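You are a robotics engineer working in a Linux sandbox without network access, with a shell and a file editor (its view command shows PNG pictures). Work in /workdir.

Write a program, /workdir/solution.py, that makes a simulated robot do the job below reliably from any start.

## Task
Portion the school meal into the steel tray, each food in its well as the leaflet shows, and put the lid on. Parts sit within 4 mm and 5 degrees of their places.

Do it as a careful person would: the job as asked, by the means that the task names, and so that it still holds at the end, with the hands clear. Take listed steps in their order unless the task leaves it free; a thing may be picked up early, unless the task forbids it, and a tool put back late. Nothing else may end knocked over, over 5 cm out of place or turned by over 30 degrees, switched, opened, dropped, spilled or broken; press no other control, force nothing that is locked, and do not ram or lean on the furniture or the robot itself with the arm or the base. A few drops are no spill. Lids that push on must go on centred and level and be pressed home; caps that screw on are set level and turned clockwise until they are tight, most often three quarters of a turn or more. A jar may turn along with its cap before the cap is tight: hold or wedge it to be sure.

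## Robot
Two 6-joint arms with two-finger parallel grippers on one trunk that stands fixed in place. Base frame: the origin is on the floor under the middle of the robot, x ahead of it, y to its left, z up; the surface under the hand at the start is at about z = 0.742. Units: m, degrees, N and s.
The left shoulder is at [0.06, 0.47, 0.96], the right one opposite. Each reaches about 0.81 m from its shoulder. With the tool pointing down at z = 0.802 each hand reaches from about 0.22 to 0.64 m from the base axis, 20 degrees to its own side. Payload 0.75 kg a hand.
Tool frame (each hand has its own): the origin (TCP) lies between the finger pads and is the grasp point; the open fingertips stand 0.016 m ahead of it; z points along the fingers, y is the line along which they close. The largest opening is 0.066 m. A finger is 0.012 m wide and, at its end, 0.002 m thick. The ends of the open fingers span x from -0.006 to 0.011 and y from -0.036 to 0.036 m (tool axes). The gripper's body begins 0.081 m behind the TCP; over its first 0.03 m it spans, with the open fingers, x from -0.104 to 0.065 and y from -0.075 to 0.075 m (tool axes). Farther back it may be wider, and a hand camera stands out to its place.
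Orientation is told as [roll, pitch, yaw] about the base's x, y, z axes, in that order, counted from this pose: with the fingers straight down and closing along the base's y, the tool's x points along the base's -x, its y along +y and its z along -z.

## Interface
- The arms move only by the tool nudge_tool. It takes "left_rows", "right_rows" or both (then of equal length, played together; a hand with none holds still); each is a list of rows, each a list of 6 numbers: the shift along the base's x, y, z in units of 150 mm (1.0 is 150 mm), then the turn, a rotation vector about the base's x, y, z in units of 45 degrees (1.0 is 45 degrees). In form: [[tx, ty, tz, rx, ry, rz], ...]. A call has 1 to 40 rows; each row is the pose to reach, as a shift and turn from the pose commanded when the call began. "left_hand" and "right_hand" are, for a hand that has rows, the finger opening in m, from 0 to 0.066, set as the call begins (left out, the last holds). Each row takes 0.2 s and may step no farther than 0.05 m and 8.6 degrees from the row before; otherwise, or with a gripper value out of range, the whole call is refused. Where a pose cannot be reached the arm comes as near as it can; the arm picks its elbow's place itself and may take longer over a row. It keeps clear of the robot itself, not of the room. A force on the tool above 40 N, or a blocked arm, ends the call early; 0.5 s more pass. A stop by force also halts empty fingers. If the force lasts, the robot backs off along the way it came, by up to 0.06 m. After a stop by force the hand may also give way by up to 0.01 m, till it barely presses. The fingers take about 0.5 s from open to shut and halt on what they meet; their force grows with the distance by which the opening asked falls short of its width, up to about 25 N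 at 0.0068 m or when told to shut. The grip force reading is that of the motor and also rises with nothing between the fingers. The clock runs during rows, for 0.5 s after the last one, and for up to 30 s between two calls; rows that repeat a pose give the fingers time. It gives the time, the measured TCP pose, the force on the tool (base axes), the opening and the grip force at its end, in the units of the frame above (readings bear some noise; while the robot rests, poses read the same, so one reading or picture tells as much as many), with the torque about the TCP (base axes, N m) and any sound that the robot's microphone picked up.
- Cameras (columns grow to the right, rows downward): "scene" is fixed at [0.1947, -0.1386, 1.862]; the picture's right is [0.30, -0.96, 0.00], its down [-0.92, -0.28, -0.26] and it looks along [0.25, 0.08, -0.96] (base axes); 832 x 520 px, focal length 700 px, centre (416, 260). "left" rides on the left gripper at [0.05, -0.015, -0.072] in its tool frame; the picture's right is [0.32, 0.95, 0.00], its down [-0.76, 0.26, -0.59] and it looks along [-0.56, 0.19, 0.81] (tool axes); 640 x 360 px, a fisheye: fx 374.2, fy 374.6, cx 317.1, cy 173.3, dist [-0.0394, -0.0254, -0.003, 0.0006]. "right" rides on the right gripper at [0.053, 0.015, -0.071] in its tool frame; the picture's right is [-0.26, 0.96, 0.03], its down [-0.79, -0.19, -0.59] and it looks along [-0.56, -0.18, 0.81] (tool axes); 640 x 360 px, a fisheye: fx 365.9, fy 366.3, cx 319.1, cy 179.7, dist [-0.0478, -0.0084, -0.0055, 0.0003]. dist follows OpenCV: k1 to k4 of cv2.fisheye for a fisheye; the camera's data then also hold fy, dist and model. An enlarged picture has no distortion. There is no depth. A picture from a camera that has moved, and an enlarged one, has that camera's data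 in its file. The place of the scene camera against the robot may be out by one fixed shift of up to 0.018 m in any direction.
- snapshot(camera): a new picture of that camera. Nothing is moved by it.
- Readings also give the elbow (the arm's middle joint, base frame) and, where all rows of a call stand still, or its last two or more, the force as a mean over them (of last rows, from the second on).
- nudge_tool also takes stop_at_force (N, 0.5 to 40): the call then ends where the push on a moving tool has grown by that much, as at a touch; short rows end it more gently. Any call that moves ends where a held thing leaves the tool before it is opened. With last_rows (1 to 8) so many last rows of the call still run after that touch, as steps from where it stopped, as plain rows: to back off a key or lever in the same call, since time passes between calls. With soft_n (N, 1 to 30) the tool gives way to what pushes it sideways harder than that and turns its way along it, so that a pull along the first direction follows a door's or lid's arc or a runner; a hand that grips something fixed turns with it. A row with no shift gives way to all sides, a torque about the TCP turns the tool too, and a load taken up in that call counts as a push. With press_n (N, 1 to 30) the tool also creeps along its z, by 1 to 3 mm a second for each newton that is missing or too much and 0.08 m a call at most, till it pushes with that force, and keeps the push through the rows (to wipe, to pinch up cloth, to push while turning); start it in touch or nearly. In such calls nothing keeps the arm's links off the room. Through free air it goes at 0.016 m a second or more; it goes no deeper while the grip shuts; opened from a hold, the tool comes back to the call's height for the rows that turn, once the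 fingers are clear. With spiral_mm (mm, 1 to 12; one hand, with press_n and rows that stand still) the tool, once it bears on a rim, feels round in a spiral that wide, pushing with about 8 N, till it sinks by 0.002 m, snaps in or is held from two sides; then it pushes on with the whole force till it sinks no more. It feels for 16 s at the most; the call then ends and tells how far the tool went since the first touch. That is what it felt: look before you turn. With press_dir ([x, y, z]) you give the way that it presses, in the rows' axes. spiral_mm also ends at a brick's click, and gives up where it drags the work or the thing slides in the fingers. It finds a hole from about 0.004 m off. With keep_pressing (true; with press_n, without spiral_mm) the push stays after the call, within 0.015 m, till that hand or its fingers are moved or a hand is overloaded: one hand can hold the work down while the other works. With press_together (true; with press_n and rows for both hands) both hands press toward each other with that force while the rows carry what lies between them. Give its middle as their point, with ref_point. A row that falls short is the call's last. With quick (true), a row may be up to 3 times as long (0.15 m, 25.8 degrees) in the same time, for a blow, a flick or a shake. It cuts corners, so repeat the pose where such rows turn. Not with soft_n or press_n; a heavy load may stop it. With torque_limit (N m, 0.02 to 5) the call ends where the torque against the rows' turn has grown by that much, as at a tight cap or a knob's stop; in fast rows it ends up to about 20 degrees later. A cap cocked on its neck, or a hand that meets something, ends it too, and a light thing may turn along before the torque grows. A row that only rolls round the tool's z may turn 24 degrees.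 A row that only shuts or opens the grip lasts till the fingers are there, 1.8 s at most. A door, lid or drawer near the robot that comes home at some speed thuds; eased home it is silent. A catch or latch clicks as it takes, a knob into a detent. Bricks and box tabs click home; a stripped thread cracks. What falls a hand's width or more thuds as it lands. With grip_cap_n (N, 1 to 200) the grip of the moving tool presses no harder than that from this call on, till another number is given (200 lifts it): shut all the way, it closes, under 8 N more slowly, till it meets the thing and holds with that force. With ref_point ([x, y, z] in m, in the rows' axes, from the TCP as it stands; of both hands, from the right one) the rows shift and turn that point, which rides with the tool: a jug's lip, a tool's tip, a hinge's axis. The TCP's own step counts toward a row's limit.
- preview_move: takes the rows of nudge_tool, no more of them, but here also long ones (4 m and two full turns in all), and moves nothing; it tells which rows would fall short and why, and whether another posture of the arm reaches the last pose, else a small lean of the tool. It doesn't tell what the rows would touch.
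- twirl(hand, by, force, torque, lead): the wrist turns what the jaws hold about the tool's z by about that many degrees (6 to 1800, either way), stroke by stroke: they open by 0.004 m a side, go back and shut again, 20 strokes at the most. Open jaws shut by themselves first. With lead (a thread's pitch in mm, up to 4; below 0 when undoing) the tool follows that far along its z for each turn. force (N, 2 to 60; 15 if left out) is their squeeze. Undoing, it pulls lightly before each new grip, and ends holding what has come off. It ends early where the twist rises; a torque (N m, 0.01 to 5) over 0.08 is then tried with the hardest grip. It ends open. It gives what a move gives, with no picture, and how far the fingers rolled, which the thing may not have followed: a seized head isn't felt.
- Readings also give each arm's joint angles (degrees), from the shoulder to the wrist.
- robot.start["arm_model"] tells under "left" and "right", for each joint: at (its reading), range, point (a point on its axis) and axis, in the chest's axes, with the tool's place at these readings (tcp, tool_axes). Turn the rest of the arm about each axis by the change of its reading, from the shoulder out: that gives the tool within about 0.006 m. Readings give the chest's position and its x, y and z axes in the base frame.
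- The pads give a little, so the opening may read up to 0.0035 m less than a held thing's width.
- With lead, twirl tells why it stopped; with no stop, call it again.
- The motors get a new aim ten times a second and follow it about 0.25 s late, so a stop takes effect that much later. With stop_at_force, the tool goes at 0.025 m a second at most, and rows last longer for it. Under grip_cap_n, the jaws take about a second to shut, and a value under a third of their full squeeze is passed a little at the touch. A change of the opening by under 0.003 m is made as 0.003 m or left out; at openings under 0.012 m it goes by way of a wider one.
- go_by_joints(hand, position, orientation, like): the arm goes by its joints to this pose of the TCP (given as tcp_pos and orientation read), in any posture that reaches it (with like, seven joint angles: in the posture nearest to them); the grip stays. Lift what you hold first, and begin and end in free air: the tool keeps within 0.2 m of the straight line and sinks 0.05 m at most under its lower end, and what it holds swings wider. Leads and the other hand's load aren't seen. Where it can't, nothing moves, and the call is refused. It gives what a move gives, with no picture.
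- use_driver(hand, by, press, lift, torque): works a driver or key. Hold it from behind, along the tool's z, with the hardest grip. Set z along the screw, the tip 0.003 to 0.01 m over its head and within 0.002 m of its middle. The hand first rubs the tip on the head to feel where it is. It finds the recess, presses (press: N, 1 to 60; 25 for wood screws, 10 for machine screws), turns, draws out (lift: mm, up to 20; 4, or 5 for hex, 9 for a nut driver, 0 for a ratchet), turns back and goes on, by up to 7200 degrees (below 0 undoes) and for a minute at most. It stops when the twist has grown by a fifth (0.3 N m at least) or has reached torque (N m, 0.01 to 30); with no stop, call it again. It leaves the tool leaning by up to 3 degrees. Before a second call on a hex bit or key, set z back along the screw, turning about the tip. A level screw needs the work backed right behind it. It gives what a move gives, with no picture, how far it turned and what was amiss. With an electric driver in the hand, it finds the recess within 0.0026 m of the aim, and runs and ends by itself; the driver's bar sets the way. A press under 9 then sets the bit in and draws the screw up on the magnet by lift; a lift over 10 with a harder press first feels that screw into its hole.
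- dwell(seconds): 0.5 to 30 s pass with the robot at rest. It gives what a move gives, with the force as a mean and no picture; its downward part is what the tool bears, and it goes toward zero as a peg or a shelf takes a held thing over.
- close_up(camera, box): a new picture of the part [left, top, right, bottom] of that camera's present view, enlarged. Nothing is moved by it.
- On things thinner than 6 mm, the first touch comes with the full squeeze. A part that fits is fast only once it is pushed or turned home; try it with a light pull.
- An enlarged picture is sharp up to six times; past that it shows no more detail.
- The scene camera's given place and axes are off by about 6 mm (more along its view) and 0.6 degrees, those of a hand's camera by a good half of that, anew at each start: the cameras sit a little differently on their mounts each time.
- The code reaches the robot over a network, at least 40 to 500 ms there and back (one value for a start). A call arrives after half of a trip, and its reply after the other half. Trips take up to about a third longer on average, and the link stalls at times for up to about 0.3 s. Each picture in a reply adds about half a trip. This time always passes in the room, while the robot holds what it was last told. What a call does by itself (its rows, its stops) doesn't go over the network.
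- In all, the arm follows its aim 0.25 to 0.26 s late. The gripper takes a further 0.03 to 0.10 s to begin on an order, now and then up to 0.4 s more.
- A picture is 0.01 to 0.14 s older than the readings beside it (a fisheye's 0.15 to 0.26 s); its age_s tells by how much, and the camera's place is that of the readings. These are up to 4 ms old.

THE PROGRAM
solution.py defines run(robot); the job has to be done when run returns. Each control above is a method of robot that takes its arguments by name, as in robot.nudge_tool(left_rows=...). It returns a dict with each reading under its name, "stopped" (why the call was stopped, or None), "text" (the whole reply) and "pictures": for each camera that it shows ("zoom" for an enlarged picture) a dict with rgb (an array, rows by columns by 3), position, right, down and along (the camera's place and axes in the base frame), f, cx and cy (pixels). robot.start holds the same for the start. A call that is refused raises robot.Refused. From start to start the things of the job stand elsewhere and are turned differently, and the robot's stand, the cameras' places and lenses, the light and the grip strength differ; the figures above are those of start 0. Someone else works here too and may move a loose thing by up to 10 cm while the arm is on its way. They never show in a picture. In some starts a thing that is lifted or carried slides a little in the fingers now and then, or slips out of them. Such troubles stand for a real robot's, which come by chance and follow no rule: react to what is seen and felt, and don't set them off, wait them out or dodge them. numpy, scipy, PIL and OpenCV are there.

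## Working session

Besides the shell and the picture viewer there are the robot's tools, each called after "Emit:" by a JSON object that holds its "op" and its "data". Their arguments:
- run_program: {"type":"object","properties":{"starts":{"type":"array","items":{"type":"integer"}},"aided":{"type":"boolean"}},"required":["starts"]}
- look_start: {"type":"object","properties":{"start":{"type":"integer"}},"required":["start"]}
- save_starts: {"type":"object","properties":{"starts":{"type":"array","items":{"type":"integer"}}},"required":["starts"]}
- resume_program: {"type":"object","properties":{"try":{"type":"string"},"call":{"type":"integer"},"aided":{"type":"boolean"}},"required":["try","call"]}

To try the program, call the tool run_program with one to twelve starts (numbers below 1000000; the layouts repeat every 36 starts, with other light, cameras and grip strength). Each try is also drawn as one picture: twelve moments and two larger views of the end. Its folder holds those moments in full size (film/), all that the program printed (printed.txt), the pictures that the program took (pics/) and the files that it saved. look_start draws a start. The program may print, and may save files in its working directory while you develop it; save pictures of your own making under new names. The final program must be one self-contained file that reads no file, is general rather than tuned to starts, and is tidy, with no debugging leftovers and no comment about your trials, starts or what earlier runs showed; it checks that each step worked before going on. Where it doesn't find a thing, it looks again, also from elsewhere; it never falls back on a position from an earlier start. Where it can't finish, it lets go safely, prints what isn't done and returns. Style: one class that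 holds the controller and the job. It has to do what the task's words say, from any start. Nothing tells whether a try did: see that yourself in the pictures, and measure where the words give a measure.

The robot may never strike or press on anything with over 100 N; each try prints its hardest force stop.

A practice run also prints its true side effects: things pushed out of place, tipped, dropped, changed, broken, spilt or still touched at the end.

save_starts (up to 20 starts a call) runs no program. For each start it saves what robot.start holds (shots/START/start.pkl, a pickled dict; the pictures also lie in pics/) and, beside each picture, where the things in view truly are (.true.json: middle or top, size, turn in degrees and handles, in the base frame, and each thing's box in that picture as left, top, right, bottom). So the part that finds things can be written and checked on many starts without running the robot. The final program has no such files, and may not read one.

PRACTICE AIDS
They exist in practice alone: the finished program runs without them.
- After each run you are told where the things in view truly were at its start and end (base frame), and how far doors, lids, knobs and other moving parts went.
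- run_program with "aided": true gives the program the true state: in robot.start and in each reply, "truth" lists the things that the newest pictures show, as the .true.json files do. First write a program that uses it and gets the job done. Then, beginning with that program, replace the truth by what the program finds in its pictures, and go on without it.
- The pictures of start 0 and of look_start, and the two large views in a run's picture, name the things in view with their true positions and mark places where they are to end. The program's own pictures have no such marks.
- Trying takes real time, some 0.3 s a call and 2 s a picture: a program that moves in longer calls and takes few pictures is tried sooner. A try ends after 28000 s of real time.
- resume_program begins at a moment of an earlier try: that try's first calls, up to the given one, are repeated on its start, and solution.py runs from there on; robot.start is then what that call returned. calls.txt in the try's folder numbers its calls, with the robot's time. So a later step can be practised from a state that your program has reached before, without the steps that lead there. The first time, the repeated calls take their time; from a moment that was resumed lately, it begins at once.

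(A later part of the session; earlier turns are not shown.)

```bash
cd /workdir && cat src/c_plan.py src/e_job.py
```

```text
# ---------------------------------------------------------------------------------- planning

# The leaflet's steps in their order: each food with the place of its foot in the tray.
MENU = [('rice', 51.8, -42.4, 0), ('rice', 4.9, -42.4, 0), ('rice', 98.6, -42.4, 0),
        ('corn', -85.4, 49.6, 0), ('drumstick', 88.8, 48.8, 0),
        ('melon', -80.4, -41.3, 0), ('tempeh', 1.1, 49.6, 0), ('tempeh', 1.1, 49.6, 16)]
# The holds on each food: where the pads bear (x and z), the hand's yaw, the width, and a cost.
HOLDS = {'rice': [(0, 20, 0, 45.5, 0)], 'corn': [(0, 21, 0, 47, 0)],
         'tempeh': [(0, 9.5, 0, 38.5, 0), (0, 12, 0, 38.5, 14)],
         'drumstick': [(x, z, yaw, 45, cost)
                       for x, z, cost in ((-14, 15.5, 0), (-14, 16.5, 8), (-9, 18, 24))
                       for yaw in (0, 180)],
         'melon': [(-1.5, 14.5, yaw, 42.5, 0) for yaw in (0, 180)]
         + [(-1.5, 14.5, yaw, 58.5, 12) for yaw in (90, 270)]}
GENTLE, EMPTY = 5, 0.02  # the grip on food in newtons; the opening under which none is held
MAP_CORNER, MAP_CELLS = np.array([-0.2, -1.2]), (1300, 2100)  # the map has cells of 1 mm
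MARGINS = (-5, -2, 0, 1, 2, 4, 7)
CROWDING = np.array([np.inf, 140, 45, 25, 15, 8, 3, 0])  # cost by the number of margins kept
AWKWARD = 60  # the cost of a move above which it pays to shift other things first
# The shifts and turns by which a vessel may slide; the small ones lie closer together.
SLIDES = 0.07 * np.sinh(np.linspace(-1.9, 1.9, 31))
TRAY_TURNS = 33 * np.sinh(np.linspace(-2, 2, 27))
PAN_TURNS = np.arange(-24, 25, 8)
TRUNK = np.transpose(grid((-0.2, 0.188), (-0.6, 0.6), [0.87]))
# The lid is taken from the side, one finger over and one under it.
SIDEWAYS = turn('y', 90) @ turn('z', 90)
BITE, DROOP, SKIRT, OVERSHOOT = 0.046, 4.0, 0.006, 0.005
# Styles of taking and leaving the lid: the hand's pitch when open and when shut, and for leaving
# also the fingertip's height over the rim in millimetres.
TAKING = np.array([[18, 8], [30, 14], [42, 20]])
LEAVING = np.array([[20, 13, 11], [28, 15, 12], [30, 19, 21]])


def cheapest(ways):
    return min(ways, key=lambda way: way.cost, default=SimpleNamespace(cost=np.inf))


def hand_points(opening):
    """Points on the fingers, and a little outside the gripper's rail, housing, camera and wrist."""
    depths = np.r_[0:0.051:0.005, 0.06, 0.075]
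    blocks = [((-0.033, 0.033), np.linspace(-0.08, 0.08, 5), (-0.093, -0.135)),
              ((-0.13, -0.1, -0.065), (-0.04, 0.04), (-0.1, -0.17)),
              ((0.05, 0.08), (-0.04, 0.04), (-0.07, -0.12)),
              ((-0.04, 0.04), (-0.04, 0.04), (-0.2, -0.25))]
    return np.vstack([finger_points(opening, side, depths) for side in (-1, 1)]
                     + [np.transpose(grid(*block)) for block in blocks])


def food_grips(food):
    """Hand poses on a food, in rows that are alike by its symmetry; each row's width and cost."""
    leans = np.arange(-108, 109, 6) if fallen(food) else np.arange(-48, 49, 6)
    hold, lean, cant = grid(range(len(HOLDS[food.kind])), leans, (-6, 0, 6))
    x, z, yaw, width, cost = np.array(HOLDS[food.kind])[hold].T
    size = food.scale / 1000
    grips = (level(x * size, 0, z * size, yaw) @ TOOL_DOWN @ turn('x', cant) @ turn('y', lean)
             @ shift(z=0.0055))
    return (turn('z', np.arange(0, 360, PERIOD[food.kind])) @ grips[:, None], size * width[:, None],
            cost + np.minimum((lean / 10) ** 2 + (lean / 24) ** 4, 45) + 3 * np.abs(cant))


def vessel_grips(vessel):
    """Hand poses that pinch the tray's rim or dividers, or the pan's wall, and their costs."""
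    if vessel.kind == 'tray':
        spots = np.array([(x, DIVIDER, 0) for x in (0, 0.02, 0.075, 0.1)]
                         + [(x, 0.045, 90) for x in (-0.137, -0.0447, 0.0447, 0.137)]
                         + [(x, -0.044, 90) for x in (-0.137, 0.137)]
                         + [(0, 0.098, 0), (0, -0.098, 0)])
        height, cant = RIM - 0.016, 0
    else:
        along = np.linspace(-0.1, 0.1, 7)
        spots = np.array([spot for a in along for s in (-1, 1)
                          for spot in ((a * 1.15, s * 0.134, 90 + 90 * s), (s * 0.149, a, 90 * s))])
        height, cant = 0.01, 20
    spot, flip, lean = grid(range(len(spots)), (0, 180), np.arange(-40, 41, 10))
    x, y, yaw = spots[spot].T
    return (level(x * vessel.scale, y * vessel.scale, height * vessel.scale, yaw) @ turn('x', cant)
            @ TOOL_DOWN @ turn('y', lean) @ turn('z', flip)), (lean / 10) ** 2


def lid_grips(lid):
    """Ways to take the lid, each with a frame on its edge whose x points inward."""
    side, along, heading, roll = grid((0, 90, 180, 270), np.linspace(-0.1, 0.1, 11),
                                      np.arange(-45, 46, 15), (0, 180))
    depth, length = half_size(lid)[np.array([side // 90 % 2, 1 - side // 90 % 2])]
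    lever = along * np.cos(np.radians(heading)) + depth * np.sin(np.radians(heading))
    return [SimpleNamespace(edge=turn('z', side[i]) @ shift(-depth[i], along[i]),
                            across=2 * depth[i], heading=heading[i], roll=roll[i],
                            cost=(heading[i] / 8) ** 2 + (lever[i] / 0.012) ** 2)
            for i in np.flatnonzero((np.abs(lever) < 0.07) & (np.abs(along) < length - 0.045))]


def at_edge(grip, x, z, pitch, opening=WIDE):
    """The hand's pose in the frame of the lid's edge, with its lower fingertip at x and z."""
    return (turn('z', grip.heading) @ shift(x, 0, z) @ turn('y', pitch) @ shift(z=opening / 2)
            @ SIDEWAYS @ turn('z', grip.roll))


def taking_lid(grip, style):
    """Hand poses in the lid's frame: before its edge, under it, and bearing it."""
    slope, _ = np.radians(style)
    inward = np.array([-0.03, BITE * np.cos(slope), BITE])
    up = np.array([-0.01, -0.004 - BITE * np.sin(slope), 0.0028 * style[1] - 0.014])
    return grip.edge @ at_edge(grip, inward, up, style[[0, 0, 1]])


def holding_lid(grip):
    """The pose of the shut hand in the lid's frame."""
    return grip.edge @ at_edge(grip, BITE, 0.004, -DROOP, 0.009)


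def hinged(grip, style):
    """The lid's pose relative to its seat, when it leans on the rim opposite the grip."""
    hinge = grip.edge @ shift(grip.across - 0.005, 0, SKIRT)
    return shift(z=-0.004) @ hinge @ turn('y', style[1] + DROOP) @ inv(hinge)


def leaving_lid(grip, style):
    """Hand poses in the seat's frame: holding the lid hinged up, lowered, at its edge, and clear.

    The hand pitches down only at the end, since the lid would slide inward on a steep finger."""
    finger = at_edge(grip, 0.02, SKIRT + style[2] / 1000, np.maximum(style[0], [0, 0, 36]))
    return np.array([hinged(grip, style) @ holding_lid(grip),
                     *grip.edge @ shift(np.array([0, -0.024, -0.055])) @ finger])


def underside(thing, part=1.0):
    """Points all over a thing's foot."""
    x, y = grid(*[np.linspace(-part, part, int(h / 0.012) + 2) * h for h in half_size(thing)[:2]])
    return carry(thing.pose, np.c_[x, y, 0 * x])


def rim_of(vessel):
    """Points round a vessel, in its own frame."""
    foot = carry(inv(vessel.pose), underside(vessel))
    sides = np.sum(np.abs(foot[:, :2]) > 0.99 * half_size(vessel)[:2], 1, keepdims=True)
    return (foot * np.where(sides == 2, 0.96, 1))[sides[:, 0] > 0]


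def stretch(hand, wrists, spare=0.0):
    """The cost of having the wrist at these points; infinite where it can't rise from there."""
    span = spare + np.maximum(*[norm(wrists + [0, 0, up] - SHOULDER[hand], axis=-1)
                                for up in (0, 0.06)])
    roomy = norm((wrists - SHOULDER[hand])[..., :2], axis=-1) > 0.15 + spare
    return np.where(roomy & (span < 0.6), 600 * np.maximum(span - 0.589, 0), np.inf)


def wrist_of(poses):
    return (poses @ inv(TIP) @ shift(z=-WRIST))[..., :3, 3]


def cells(points):
    index = np.clip((points[..., :2] - MAP_CORNER) * 1000 + 0.5, 0, np.subtract(MAP_CELLS, 1))
    return tuple(np.moveaxis(index.astype(np.int32), -1, 0))


def paint(chart, points, value):
    cv2.fillConvexPoly(chart, cv2.convexHull(np.c_[cells(points)[::-1]]), value)


def grown(chart, cell_count):
    """A map with its high parts widened, or narrowed for a count below zero."""
    brush = cv2.getStructuringElement(cv2.MORPH_ELLIPSE, (2 * abs(cell_count) + 1,) * 2)
    return (cv2.dilate if cell_count > 0 else cv2.erode)(chart, brush)


def relief(table, things):
    """A map of heights in millimetres, with these things standing on a table of that height."""
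    chart = np.full(MAP_CELLS, table, np.int16)
    for thing in things:
        layers = [body(thing)]
        for depth in np.linspace(0, 1, 10) if thing.kind in ('tray', 'pan') else ():
            if thing.kind == 'tray':
                inset, z = 1000 * WELL_TAPER * depth, 1000 * (RIM + (WELL_FLOOR - RIM) * depth)
                hollows = [ring(a - inset, b - inset, r - inset, z, x, y)
                           for a, b, r, x, y in WELLS]
            else:
                inset, z = 6 + 14 * depth, 1000 * (PAN_RIM + (PAN_FLOOR - PAN_RIM) * depth)
                hollows = [ring(160 - inset, 145 - inset, 29 - inset, z)]
            layers += [carry(thing.pose, hollow * thing.scale) for hollow in hollows]
        for points in layers:
            paint(chart, points, int(1000 * points[:, 2].max()))
    return chart


def crowding(charts, poses, openings):
    """The cost of each hand pose by how close it comes to things, given a map for each margin."""
    shut, spread = hand_points(0), hand_points(1) - hand_points(0)
    costs = np.zeros(len(poses))
    for part in np.array_split(np.arange(len(poses)), len(poses) // 2000 + 1):
        points = carry(poses[part], shut + spread * openings[part, None, None])
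        where, heights = cells(points), 1000 * points[..., 2]
        costs[part] = CROWDING[sum(np.all(heights > chart[where], -1) for chart in charts)]
    return costs


def map_table(views, height, things):
    """Maps of the table top and of the ground's height, on which unknown things count as tall."""
    half = np.array(MAP_CELLS) / 2000
    plan = plan_view([without(view, things) for view in views], (*MAP_CORNER + half, height), half,
                     0.005)
    known = np.zeros(MAP_CELLS, np.uint8)
    for thing in things:
        paint(known, body(thing), 1)
    green = cv2.resize(evidence(plan, 'table'), MAP_CELLS[::-1])
    area = (green > 0.6).astype(np.uint8) | grown(known, 25)
    parts, _ = ndimage.label(grown(grown(area, -15), 15))
    top = np.zeros(MAP_CELLS, np.uint8)
    bare = (parts == parts[cells(things[0].pose[:3, 3])]) & (green > 0.6)
    cv2.fillConvexPoly(top, cv2.convexHull(cv2.findNonZero(bare.astype(np.uint8))), 1)
    behind = np.maximum.accumulate(top) & (np.arange(MAP_CELLS[1]) > cells(SHOULDER['right'])[1])
    clutter = grown(grown((top | behind) & (green < 0.35) & (grown(known, 15) == 0), -25), 33)
    ground = int(1000 * height) + 300 * clutter.astype(np.int16)
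    paint(ground, TRUNK, int(1000 * TRUNK[0, 2]))
    return top, ground

    # ------------------------------------------------------------------------- keeping track

    def chart(self, *left_out):
        """Maps all things but these."""
        things = [self.pan, self.tray] + sorted(self.foods + [self.lid], key=lambda t: t.pose[2, 3])
        chart = relief(self.ground.min(), [thing for thing in things if thing not in left_out])
        self.charts = [grown(np.maximum(chart, self.ground), margin) for margin in MARGINS]
        self.skyline = np.maximum(grown(chart, 18), grown(self.ground, -8))

    def find_vessels(self, views, table=None):
        """Finds lid, tray and pan anywhere on a table of that height, if known, and maps it."""
        (x, y, z), half = WORK_AREA
        middle, unsure = np.array([x, y, table or z]), 0 if table else 0.01
        lid = locate('lid', [1], views, middle + [0, 0, LID_FOOT], half, (unsure + 0.002, 0.03))
        pan = locate('pan', [0.95, 1.04], views, middle, half, (unsure, 0.04))
        tray = lid and locate('tray', [lid.scale], views, middle, half, (unsure, 0.02), [lid])
        if not (tray and pan):
            raise RuntimeError('tray, lid and pan were not all found')
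        self.lid, self.pan, self.tray = lid, pan, tray
        self.table_top, self.ground = map_table(views, tray.pose[2, 3], [tray, pan, lid])
        self.chart()
        self.say('vessels', *[x for t in (tray, pan, lid) for x in (t.pose[2, 3], t.scale)]) #DEV

    def relocate(self, vessel, pose):
        """Notes a vessel's new pose; the food in it has gone along."""
        spin = yaw_of(inv(vessel.pose) @ pose)
        pose = pose @ turn('z', wrap(spin, PERIOD[vessel.kind]) - spin)
        for food in self.foods:
            if vessel is not self.lid and lies_in(food, vessel):
                food.pose = pose @ inv(vessel.pose) @ food.pose
        vessel.pose = pose
        self.chart()

    def ease(self):
        """A factor by which tests ease with each mishap, lest a poor view should halt the job."""
        return 1 + len(self.mishaps) / 4

    def confirm(self, vessel, views=None, hidden_by=(), slack=0.0):
        """Makes sure that a vessel has not been moved; gives its pose as the pictures show it."""
        views = views or [self.look('scene', middle_of(vessel), 0.21)]
        seen = fit(vessel, views, (0.004, 0.004, 0.002, 0, 0, 1.5, 0), 0.008,
                   [*hidden_by, self.lid] if vessel is self.tray else hidden_by)
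        self.note(vessel, seen, views) #DEV
        moved = norm((body(seen) - body(vessel))[:, :2], axis=1).mean()
        allowed = (slack + {'tray': 0.005, 'lid': 0.006, 'pan': 0.009}[vessel.kind]) * self.ease()
        if seen.seen > 0.15 and (seen.match < 0.3 + 0.2 / self.ease() or moved > allowed):
            raise RuntimeError(f'the {vessel.kind} is no longer where it was')
        return seen.pose

    def refind(self, hand, vessel):
        """Measures a vessel afresh, near its last place or else anywhere; gives the pictures."""
        cover = [self.lid] if vessel is self.tray else []
        unsure = (0.003 if vessel is self.lid else 0, 0)
        for _ in range(3):
            views = self.inspect(hand, middle_of(vessel), 0.23)
            foot = vessel.pose[:3, 3]
            enough = 0.33 if vessel is self.lid and lies_in(vessel, self.tray) else 0.52
            kind, scales = vessel.kind, [vessel.scale]
            found = (locate(kind, scales, views, foot, (0.3, 0.3), unsure, cover, enough)
                     or locate(kind, scales, views + self.scene_pictures(),
                               (*WORK_AREA[0][:2], foot[2]), WORK_AREA[1], unsure, cover))
            if found:
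                self.note(vessel, found, None) #DEV
                self.relocate(vessel, found.pose)
                if norm(found.pose[:3, 3] - foot) < 0.04:
                    return views
        raise RuntimeError(f'the {vessel.kind} was not found')

    def measure(self, food, views, reach=0.006, spread=(0.003, 0.003, 0.0007, 0, 0, 4, 0)):
< truncated lines 287-294 >
... 1, 1, turns, 1]), reach)
        self.note(food, seen, views) #DEV
        return seen

    def check_served(self, hand, foods):
        """Measures the tray and these foods in it, and forgets those that aren't there.

        What doesn't lie as expected is looked at from a second side as well."""
        doubtful, posture = [(food, []) for food in foods if not self.covered(food)], None
        while doubtful:
            first = posture is None
            view = self.overlook(hand, middle_of(self.tray), 0.2, 0.33, posture)
            posture, tray = view.joints, self.confirm(self.tray, [view], slack=0.003)
            if first:
                self.relocate(self.tray, shift(z=self.tray.pose[2, 3] - tray[2, 3]) @ tray)
            pending, doubtful = doubtful, []
            for food, views in pending:
                views.append(self.look(hand, middle_of(food), 0.08))
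                views[-1].pose = self.tray.pose @ inv(tray) @ views[-1].pose
                seen = self.measure(food, views, spread=(0.003, 0.003, 0, 0, 0, 4, 0))
                there = (seen.match > (FAINT if food.kind == 'rice' else RECOGNISED)
                         and seen.seen > 0.5 and off_colour(seen, views) < 42)
                if first and not (there and misfit(seen, food.pose) < 0.55):
                    doubtful.append((food, views))
                elif there:
                    food.pose = seen.pose
                else:
                    self.foods.remove(food)

    def covered(self, food):
        return any(distance(other, food) < 0.05 and body(other)[:, 2].min() > middle_of(food)[2]
                   for other in self.foods)

    def missing(self):
        kinds = Counter(kind for kind, *_ in MENU) - Counter(food.kind for food in self.foods)
        return list(kinds.elements())

    def find_in_pan(self):
        """Finds the pan and its food afresh. If someone has moved the pan, its home moves along."""
        self.foods = [food for food in self.foods if not lies_in(food, self.pan)]
        before, views = self.pan.pose, self.refind('left', self.pan)
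        if norm((self.pan.pose - before)[:3, 3]) > 0.03:
            self.pan_home = self.pan.pose @ inv(before) @ self.pan_home
        found = find_foods(self.missing(), self.tray.scale, views,
                           self.pan.pose[:3, 3] + [0, 0, PAN_FLOOR], (0.19, 0.19))
        usual = np.median([food.match for food in found] + [0.9, 0.9])
        upright = RECOGNISED + (min(0.78 * usual, 0.7) - RECOGNISED) / self.ease()
        self.foods += [food for food in found if lies_in(food, self.pan) and food.match > upright]
        self.say('found', *['%s %.2f' % (f.kind[:4], f.match) for f in found]) #DEV
        self.find_strays()

    def find_strays(self):
        self.chart()
        for kind in self.missing():
            self.foods.append(self.find_stray(kind))
            self.chart()

    def find_stray(self, kind):
        """Looks all over the table for a food that has fallen or been moved, however it lies."""
        table = self.tray.pose[2, 3]
        views = [without(view, self.foods + [self.lid]) for view in self.scene_pictures()]
        spots = patches(kind, views, (*WORK_AREA[0][:2], table + 0.035), WORK_AREA[1])
        spots = spots[(self.table_top & (self.ground == self.ground.min()))[cells(spots)] > 0]
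        heights = np.arange(-0.02, 0.03, 0.008)
        for spot in spots[:7]:
            hand = min(HANDS, key=lambda hand: norm(spot - SHOULDER[hand]))
            views = [without(view, self.foods) for view in self.inspect(hand, spot, 0.09, 0.13)]
            for point in patches(kind, views, spot, (0.04, 0.04), heights)[:2]:
                food = tumbled(kind, self.tray.scale, views, point, table)
                self.note(food, food, views) #DEV
                self.say('stray', spot, 'tilt', np.degrees(np.arccos(min(food.pose[2, 2], 1))), off_colour(food, views)) #DEV
                if food.match > 0.66 and food.seen > 1.5 and off_colour(food, views) < 35:
                    return food
        raise RuntimeError(f'the {kind} was not found')

    def survey(self):
        """Finds the vessels and all the food afresh."""
        served = [food for food in self.foods if lies_in(food, self.tray)]
        self.foods = list(served)
        self.refind('right', self.lid)
        self.refind('right', self.tray)
        self.find_in_pan()
        self.check_served('right', served)
        self.find_strays()

    # ----------------------------------------------------------------------- planning the food

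    def place_of(self, course):
        _, x, y, z = MENU[course]
        foot = np.array([x, y, z]) / 1000 + [0, 0, WELL_FLOOR]
        return self.tray.pose @ shift(*foot * self.tray.scale)

    def effort(self, hand, poses, openings, flipped=False):
        """The cost of each hand pose, by the arm's posture and by nearness to things on the map."""
        joints = self.joints_for(hand, poses, flipped)
        wrists = wrist_of(inv(self.arm_errors(hand)[1]) @ poses)
        cost = stretch(hand, wrists) + np.abs(joints[..., 5]) / 200
        able = np.isfinite(cost) & in_range(joints) & (np.abs(joints[..., 4]) > 10)
        openings = np.broadcast_to(openings, able.shape)
        cost[able] += crowding(self.charts, poses[able], openings[able])
        return np.where(able, cost + self.wariness(hand, joints), np.inf)

    def transfers(self, hand, food, start, ends):
        """The best way to take a food from a pose to each of several others."""
        grips, widths, cost = food_grips(food)
        openings = widths + 0.005
        taking = cost[:, None] + self.effort(hand, start @ grips, openings)
        rows = np.argsort(taking.min(1))[:70]
        putting = self.effort(hand, np.array(ends)[:, None, None] @ grips[rows], openings[rows])
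        ways = []
        for end, costs in zip(ends, putting + taking[rows].min(1)[:, None]):
            row, last = np.unravel_index(costs.argmin(), costs.shape)
            grip = grips[rows[row], taking[rows[row]].argmin()]
            ways.append(SimpleNamespace(hand=hand, food=food, cost=costs.min(), grip=grip,
                                        width=widths[rows[row], 0],
                                        goal=end @ grips[rows[row], last] @ inv(grip)))
        return ways

    def free_places(self, food):
        """Poses on the pan's floor where a food has room."""
        x, y, yaw = grid(*[np.arange(-0.14, 0.14, 0.007)] * 2, np.arange(0, PERIOD[food.kind], 15))
        poses = self.pan.pose @ level(x, y, PAN_FLOOR, yaw)
        points = carry(inv(food.pose), body(food)).astype(np.float32)
        loop = cv2.convexHull(points[:, :2].copy(), returnPoints=False).ravel()
        edge = carry(poses, 1.1 * points[loop])
        return poses[np.all(np.abs(self.charts[-2][cells(edge)] - 1000 * poses[0, 2, 3]) < 1.5, 1)]

    def plan_move(self, food, place):
        """The next transfer that brings a food to its place: directly, or to a spot in the pan
        from which the right hand can fetch it."""
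        self.chart(food)
        ways = [self.transfers(hand, food, food.pose, [place])[0] for hand in HANDS]
        free = self.free_places(food)
        left, right = (norm(free[:, :2, 3] - SHOULDER[hand][:2], axis=1) for hand in HANDS)
        for hand, remote in zip(HANDS, (np.maximum(left - 0.03, right), np.abs(right - 0.56))):
            if cheapest(ways).cost > (12 if hand == 'left' else AWKWARD):
                handiest = np.argsort(remote)[:40 * PERIOD[food.kind] // 15]
                stops = free[handiest[::max(PERIOD[food.kind] // 51, 1)]]
                for way, onward in zip(self.transfers(hand, food, food.pose, stops),
                                       self.transfers('right', food, place, stops)):
                    way.cost = (0.5 if hand == 'left' else 1) * way.cost + onward.cost + 12
                    ways.append(way)
        return cheapest(ways)

    def plan_room(self, wanted, place):
        """The transfer that best clears another food out of the way of one of those wanted."""
        foods, ways = self.foods, []
        for other in [food for food in foods if lies_in(food, self.pan)]:
            self.foods = [food for food in foods if food is not other]
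            then = cheapest([self.plan_move(food, place) for food in wanted if food is not other])
            self.foods = foods
            if np.isfinite(then.cost):
                self.chart(other)
                ends = self.free_places(other)
                room = np.min([norm((ends - pose)[:, :3, 3], axis=1) for pose in
                               [then.goal, other.pose] + [food.pose for food in foods]], 0)
                roomiest = ends[np.argsort(-room)[:400:5]]
                for way in self.transfers('left', other, other.pose, roomiest):
                    way.cost = 0.3 * way.cost + then.cost + 15
                    ways.append(way)
        return cheapest(ways)

    def plan_turning(self, food, place):
        """The transfer that lays a fallen food in the pan so that it can then be set upright."""
        self.chart(food)
        start, free = food.pose, self.free_places(food)
        lying = shift(*-middle_of(food)[:2], -body(food)[:, 2].min()) @ start
        remote = norm(free[:, :3, 3] - SHOULDER['left'], axis=1)
        spots = free[np.argsort(remote)[::len(free) // 5 + 1]]
        ends = (spots[:, None] @ turn('z', np.arange(0, 360, 60)) @ lying).reshape(-1, 4, 4)
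        ways = [cheapest(pair)
                for pair in zip(*[self.transfers(hand, food, start, ends) for hand in HANDS])]
        for way in ways:
            food.pose = way.goal
            way.cost += self.plan_move(food, place).cost if np.isfinite(way.cost) else 0
        food.pose = start
        return cheapest(ways)

    # ------------------------------------------------------------------------ moving the food

    def gripped(self, hand, reach, spread):
        """Sees how the held food lies in the hand; tells whether it is there."""
        held = self.held[hand]
        view = self.look(hand, carry(self.pose(hand), middle_of(held))[0], 0.07)
        expected = thing_at(held.kind, view.hand_pose @ held.pose, held.scale)
        seen = self.measure(expected, [view], reach, spread)
        if seen.match > RECOGNISED:
            held.pose = inv(view.hand_pose) @ seen.pose
        return seen.match > RECOGNISED

    def pick(self, way):
        hand, food = way.hand, way.food
        self.chart()
        self.park(OTHER[hand])
        self.travel(hand, food.pose @ way.grip, opening=WIDE)
        self.foods.remove(food)
        seen = self.measure(food, [self.look(hand, middle_of(food), 0.07)], 0.008)
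        if seen.match < RECOGNISED:
            raise RuntimeError(f'the {food.kind} is no longer where it was')
        food.pose = seen.pose
        self.chart()
        grip = food.pose @ way.grip
        openings = np.minimum(way.width + np.array([0.014, 0.011, 0.008, 0.005]), WIDE)
        costs = crowding(self.charts, np.array([grip] * 4), openings)
        costs = np.minimum(costs, [400, 300, 200, 100])
        across = food.pose[:3, :2] @ way.grip[:2, 1]
        opening = openings[np.argmin(costs + [0, 3, 9, 25])]
        above = shift(*-0.04 * across[2] * across[:2], self.pose(hand)[2, 3] - grip[2, 3] - 0.012)
        self.settle(hand, above @ grip, 0.0015, opening=opening)
        for lower in (0.0003, 0.001, 0.0015):  # too high a grip would slip off a round flank
            if self.gap(hand) < opening - 0.003:
                self.set_fingers(hand, opening)
            self.settle(hand, shift(z=-lower) @ grip)
            self.set_fingers(hand, 0, hold=7, grip_cap_n=GENTLE)
            self.say('shut', way.width, self.gap(hand), self.reading[hand + '_grip_force'], difference(grip, self.pose(hand))) #DEV
            if self.pose(hand)[2, 3] < grip[2, 3] + 0.0018:
                break
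        if abs(self.gap(hand) - way.width) > 0.01:
            raise RuntimeError(f'the {food.kind} is not between the fingers')
        held = self.held[hand] = thing_at(food.kind, inv(self.pose(hand)) @ food.pose, food.scale)
        held.pose = shift(y=-middle_of(held)[1]) @ held.pose
        self.gripped(hand, 0.004, (0.001, 0.001, 0.0003, 0, 0, 2, 0))

    def carry_over(self, hand, goal):
        """Brings the held food over its goal, and makes sure of the vessel and of the hold."""
        held = self.held[hand]
        self.travel(hand, goal @ inv(held.pose))
        vessel = self.tray if lies_in(thing_at(held.kind, goal), self.tray) else self.pan
        self.confirm(vessel, [self.look('scene', middle_of(vessel), 0.21), self.picture(hand)],
                     [thing_at(held.kind, self.pose(hand) @ held.pose, held.scale)])
        spread = np.array([1, 1, 1, 700, 700, 1200, 0]) / 3
        if self.gap(hand) < EMPTY or not any(self.gripped(hand, reach, reach * spread)
                                             for reach in (0.006, 0.02)):
            raise RuntimeError(f'the {held.kind} has slipped')

    def set_down(self, hand, goal):
        """Lowers the held food onto its goal and leaves it there."""
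        held = self.held[hand]
        pose = shift(z=0.001) @ goal @ inv(held.pose)
        self.settle(hand, shift(z=self.pose(hand)[2, 3] - pose[2, 3] - 0.012) @ pose, 0.0015)
        self.settle(hand, shift(z=0.01) @ pose, 0.0012)
        self.settle(hand, pose, 0.0008)
        self.say('down', difference(pose, self.pose(hand))) #DEV
        self.held[hand] = None
        for wider in (0.0032, 0.0038):
            self.set_fingers(hand, self.gap(hand) + wider, hold=2)
        self.foods.append(thing_at(held.kind, goal, held.scale))
        self.chart()
        self.glide(hand, shift(z=0.055) @ pose)
        self.set_fingers(hand, WIDE)

    def transfer(self, way):
        """Moves a food as planned and sees how it lies; on trouble, it goes back where it was."""
        self.say('==', way.food.kind, way.hand, way.cost, 'lean %.0f' % np.degrees(np.arccos(-way.grip[2, 2]))) #DEV
        hand = way.hand
        self.pick(way)
        try:
            self.carry_over(hand, way.goal)
            self.set_down(hand, way.goal)
        except RuntimeError:
            self.reading = self.robot.dwell(seconds=1)
            if self.held[hand] and abs(self.gap(hand) - way.width) < 0.01:
                self.travel(hand, way.food.pose @ inv(self.held[hand].pose))
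                self.set_down(hand, way.food.pose)
            raise
        food = self.foods[-1]
        if lies_in(food, self.tray):
            self.check_served(hand, [f for f in self.foods if distance(f, food) < 0.06])
        else:
            seen = self.measure(food, [self.look(hand, middle_of(food), 0.08)])
            food.pose = seen.pose
            if seen.match < RECOGNISED:
                self.foods.remove(food)
        if self.missing():
            raise RuntimeError(f'the {self.missing()[0]} does not lie as it was put')
```

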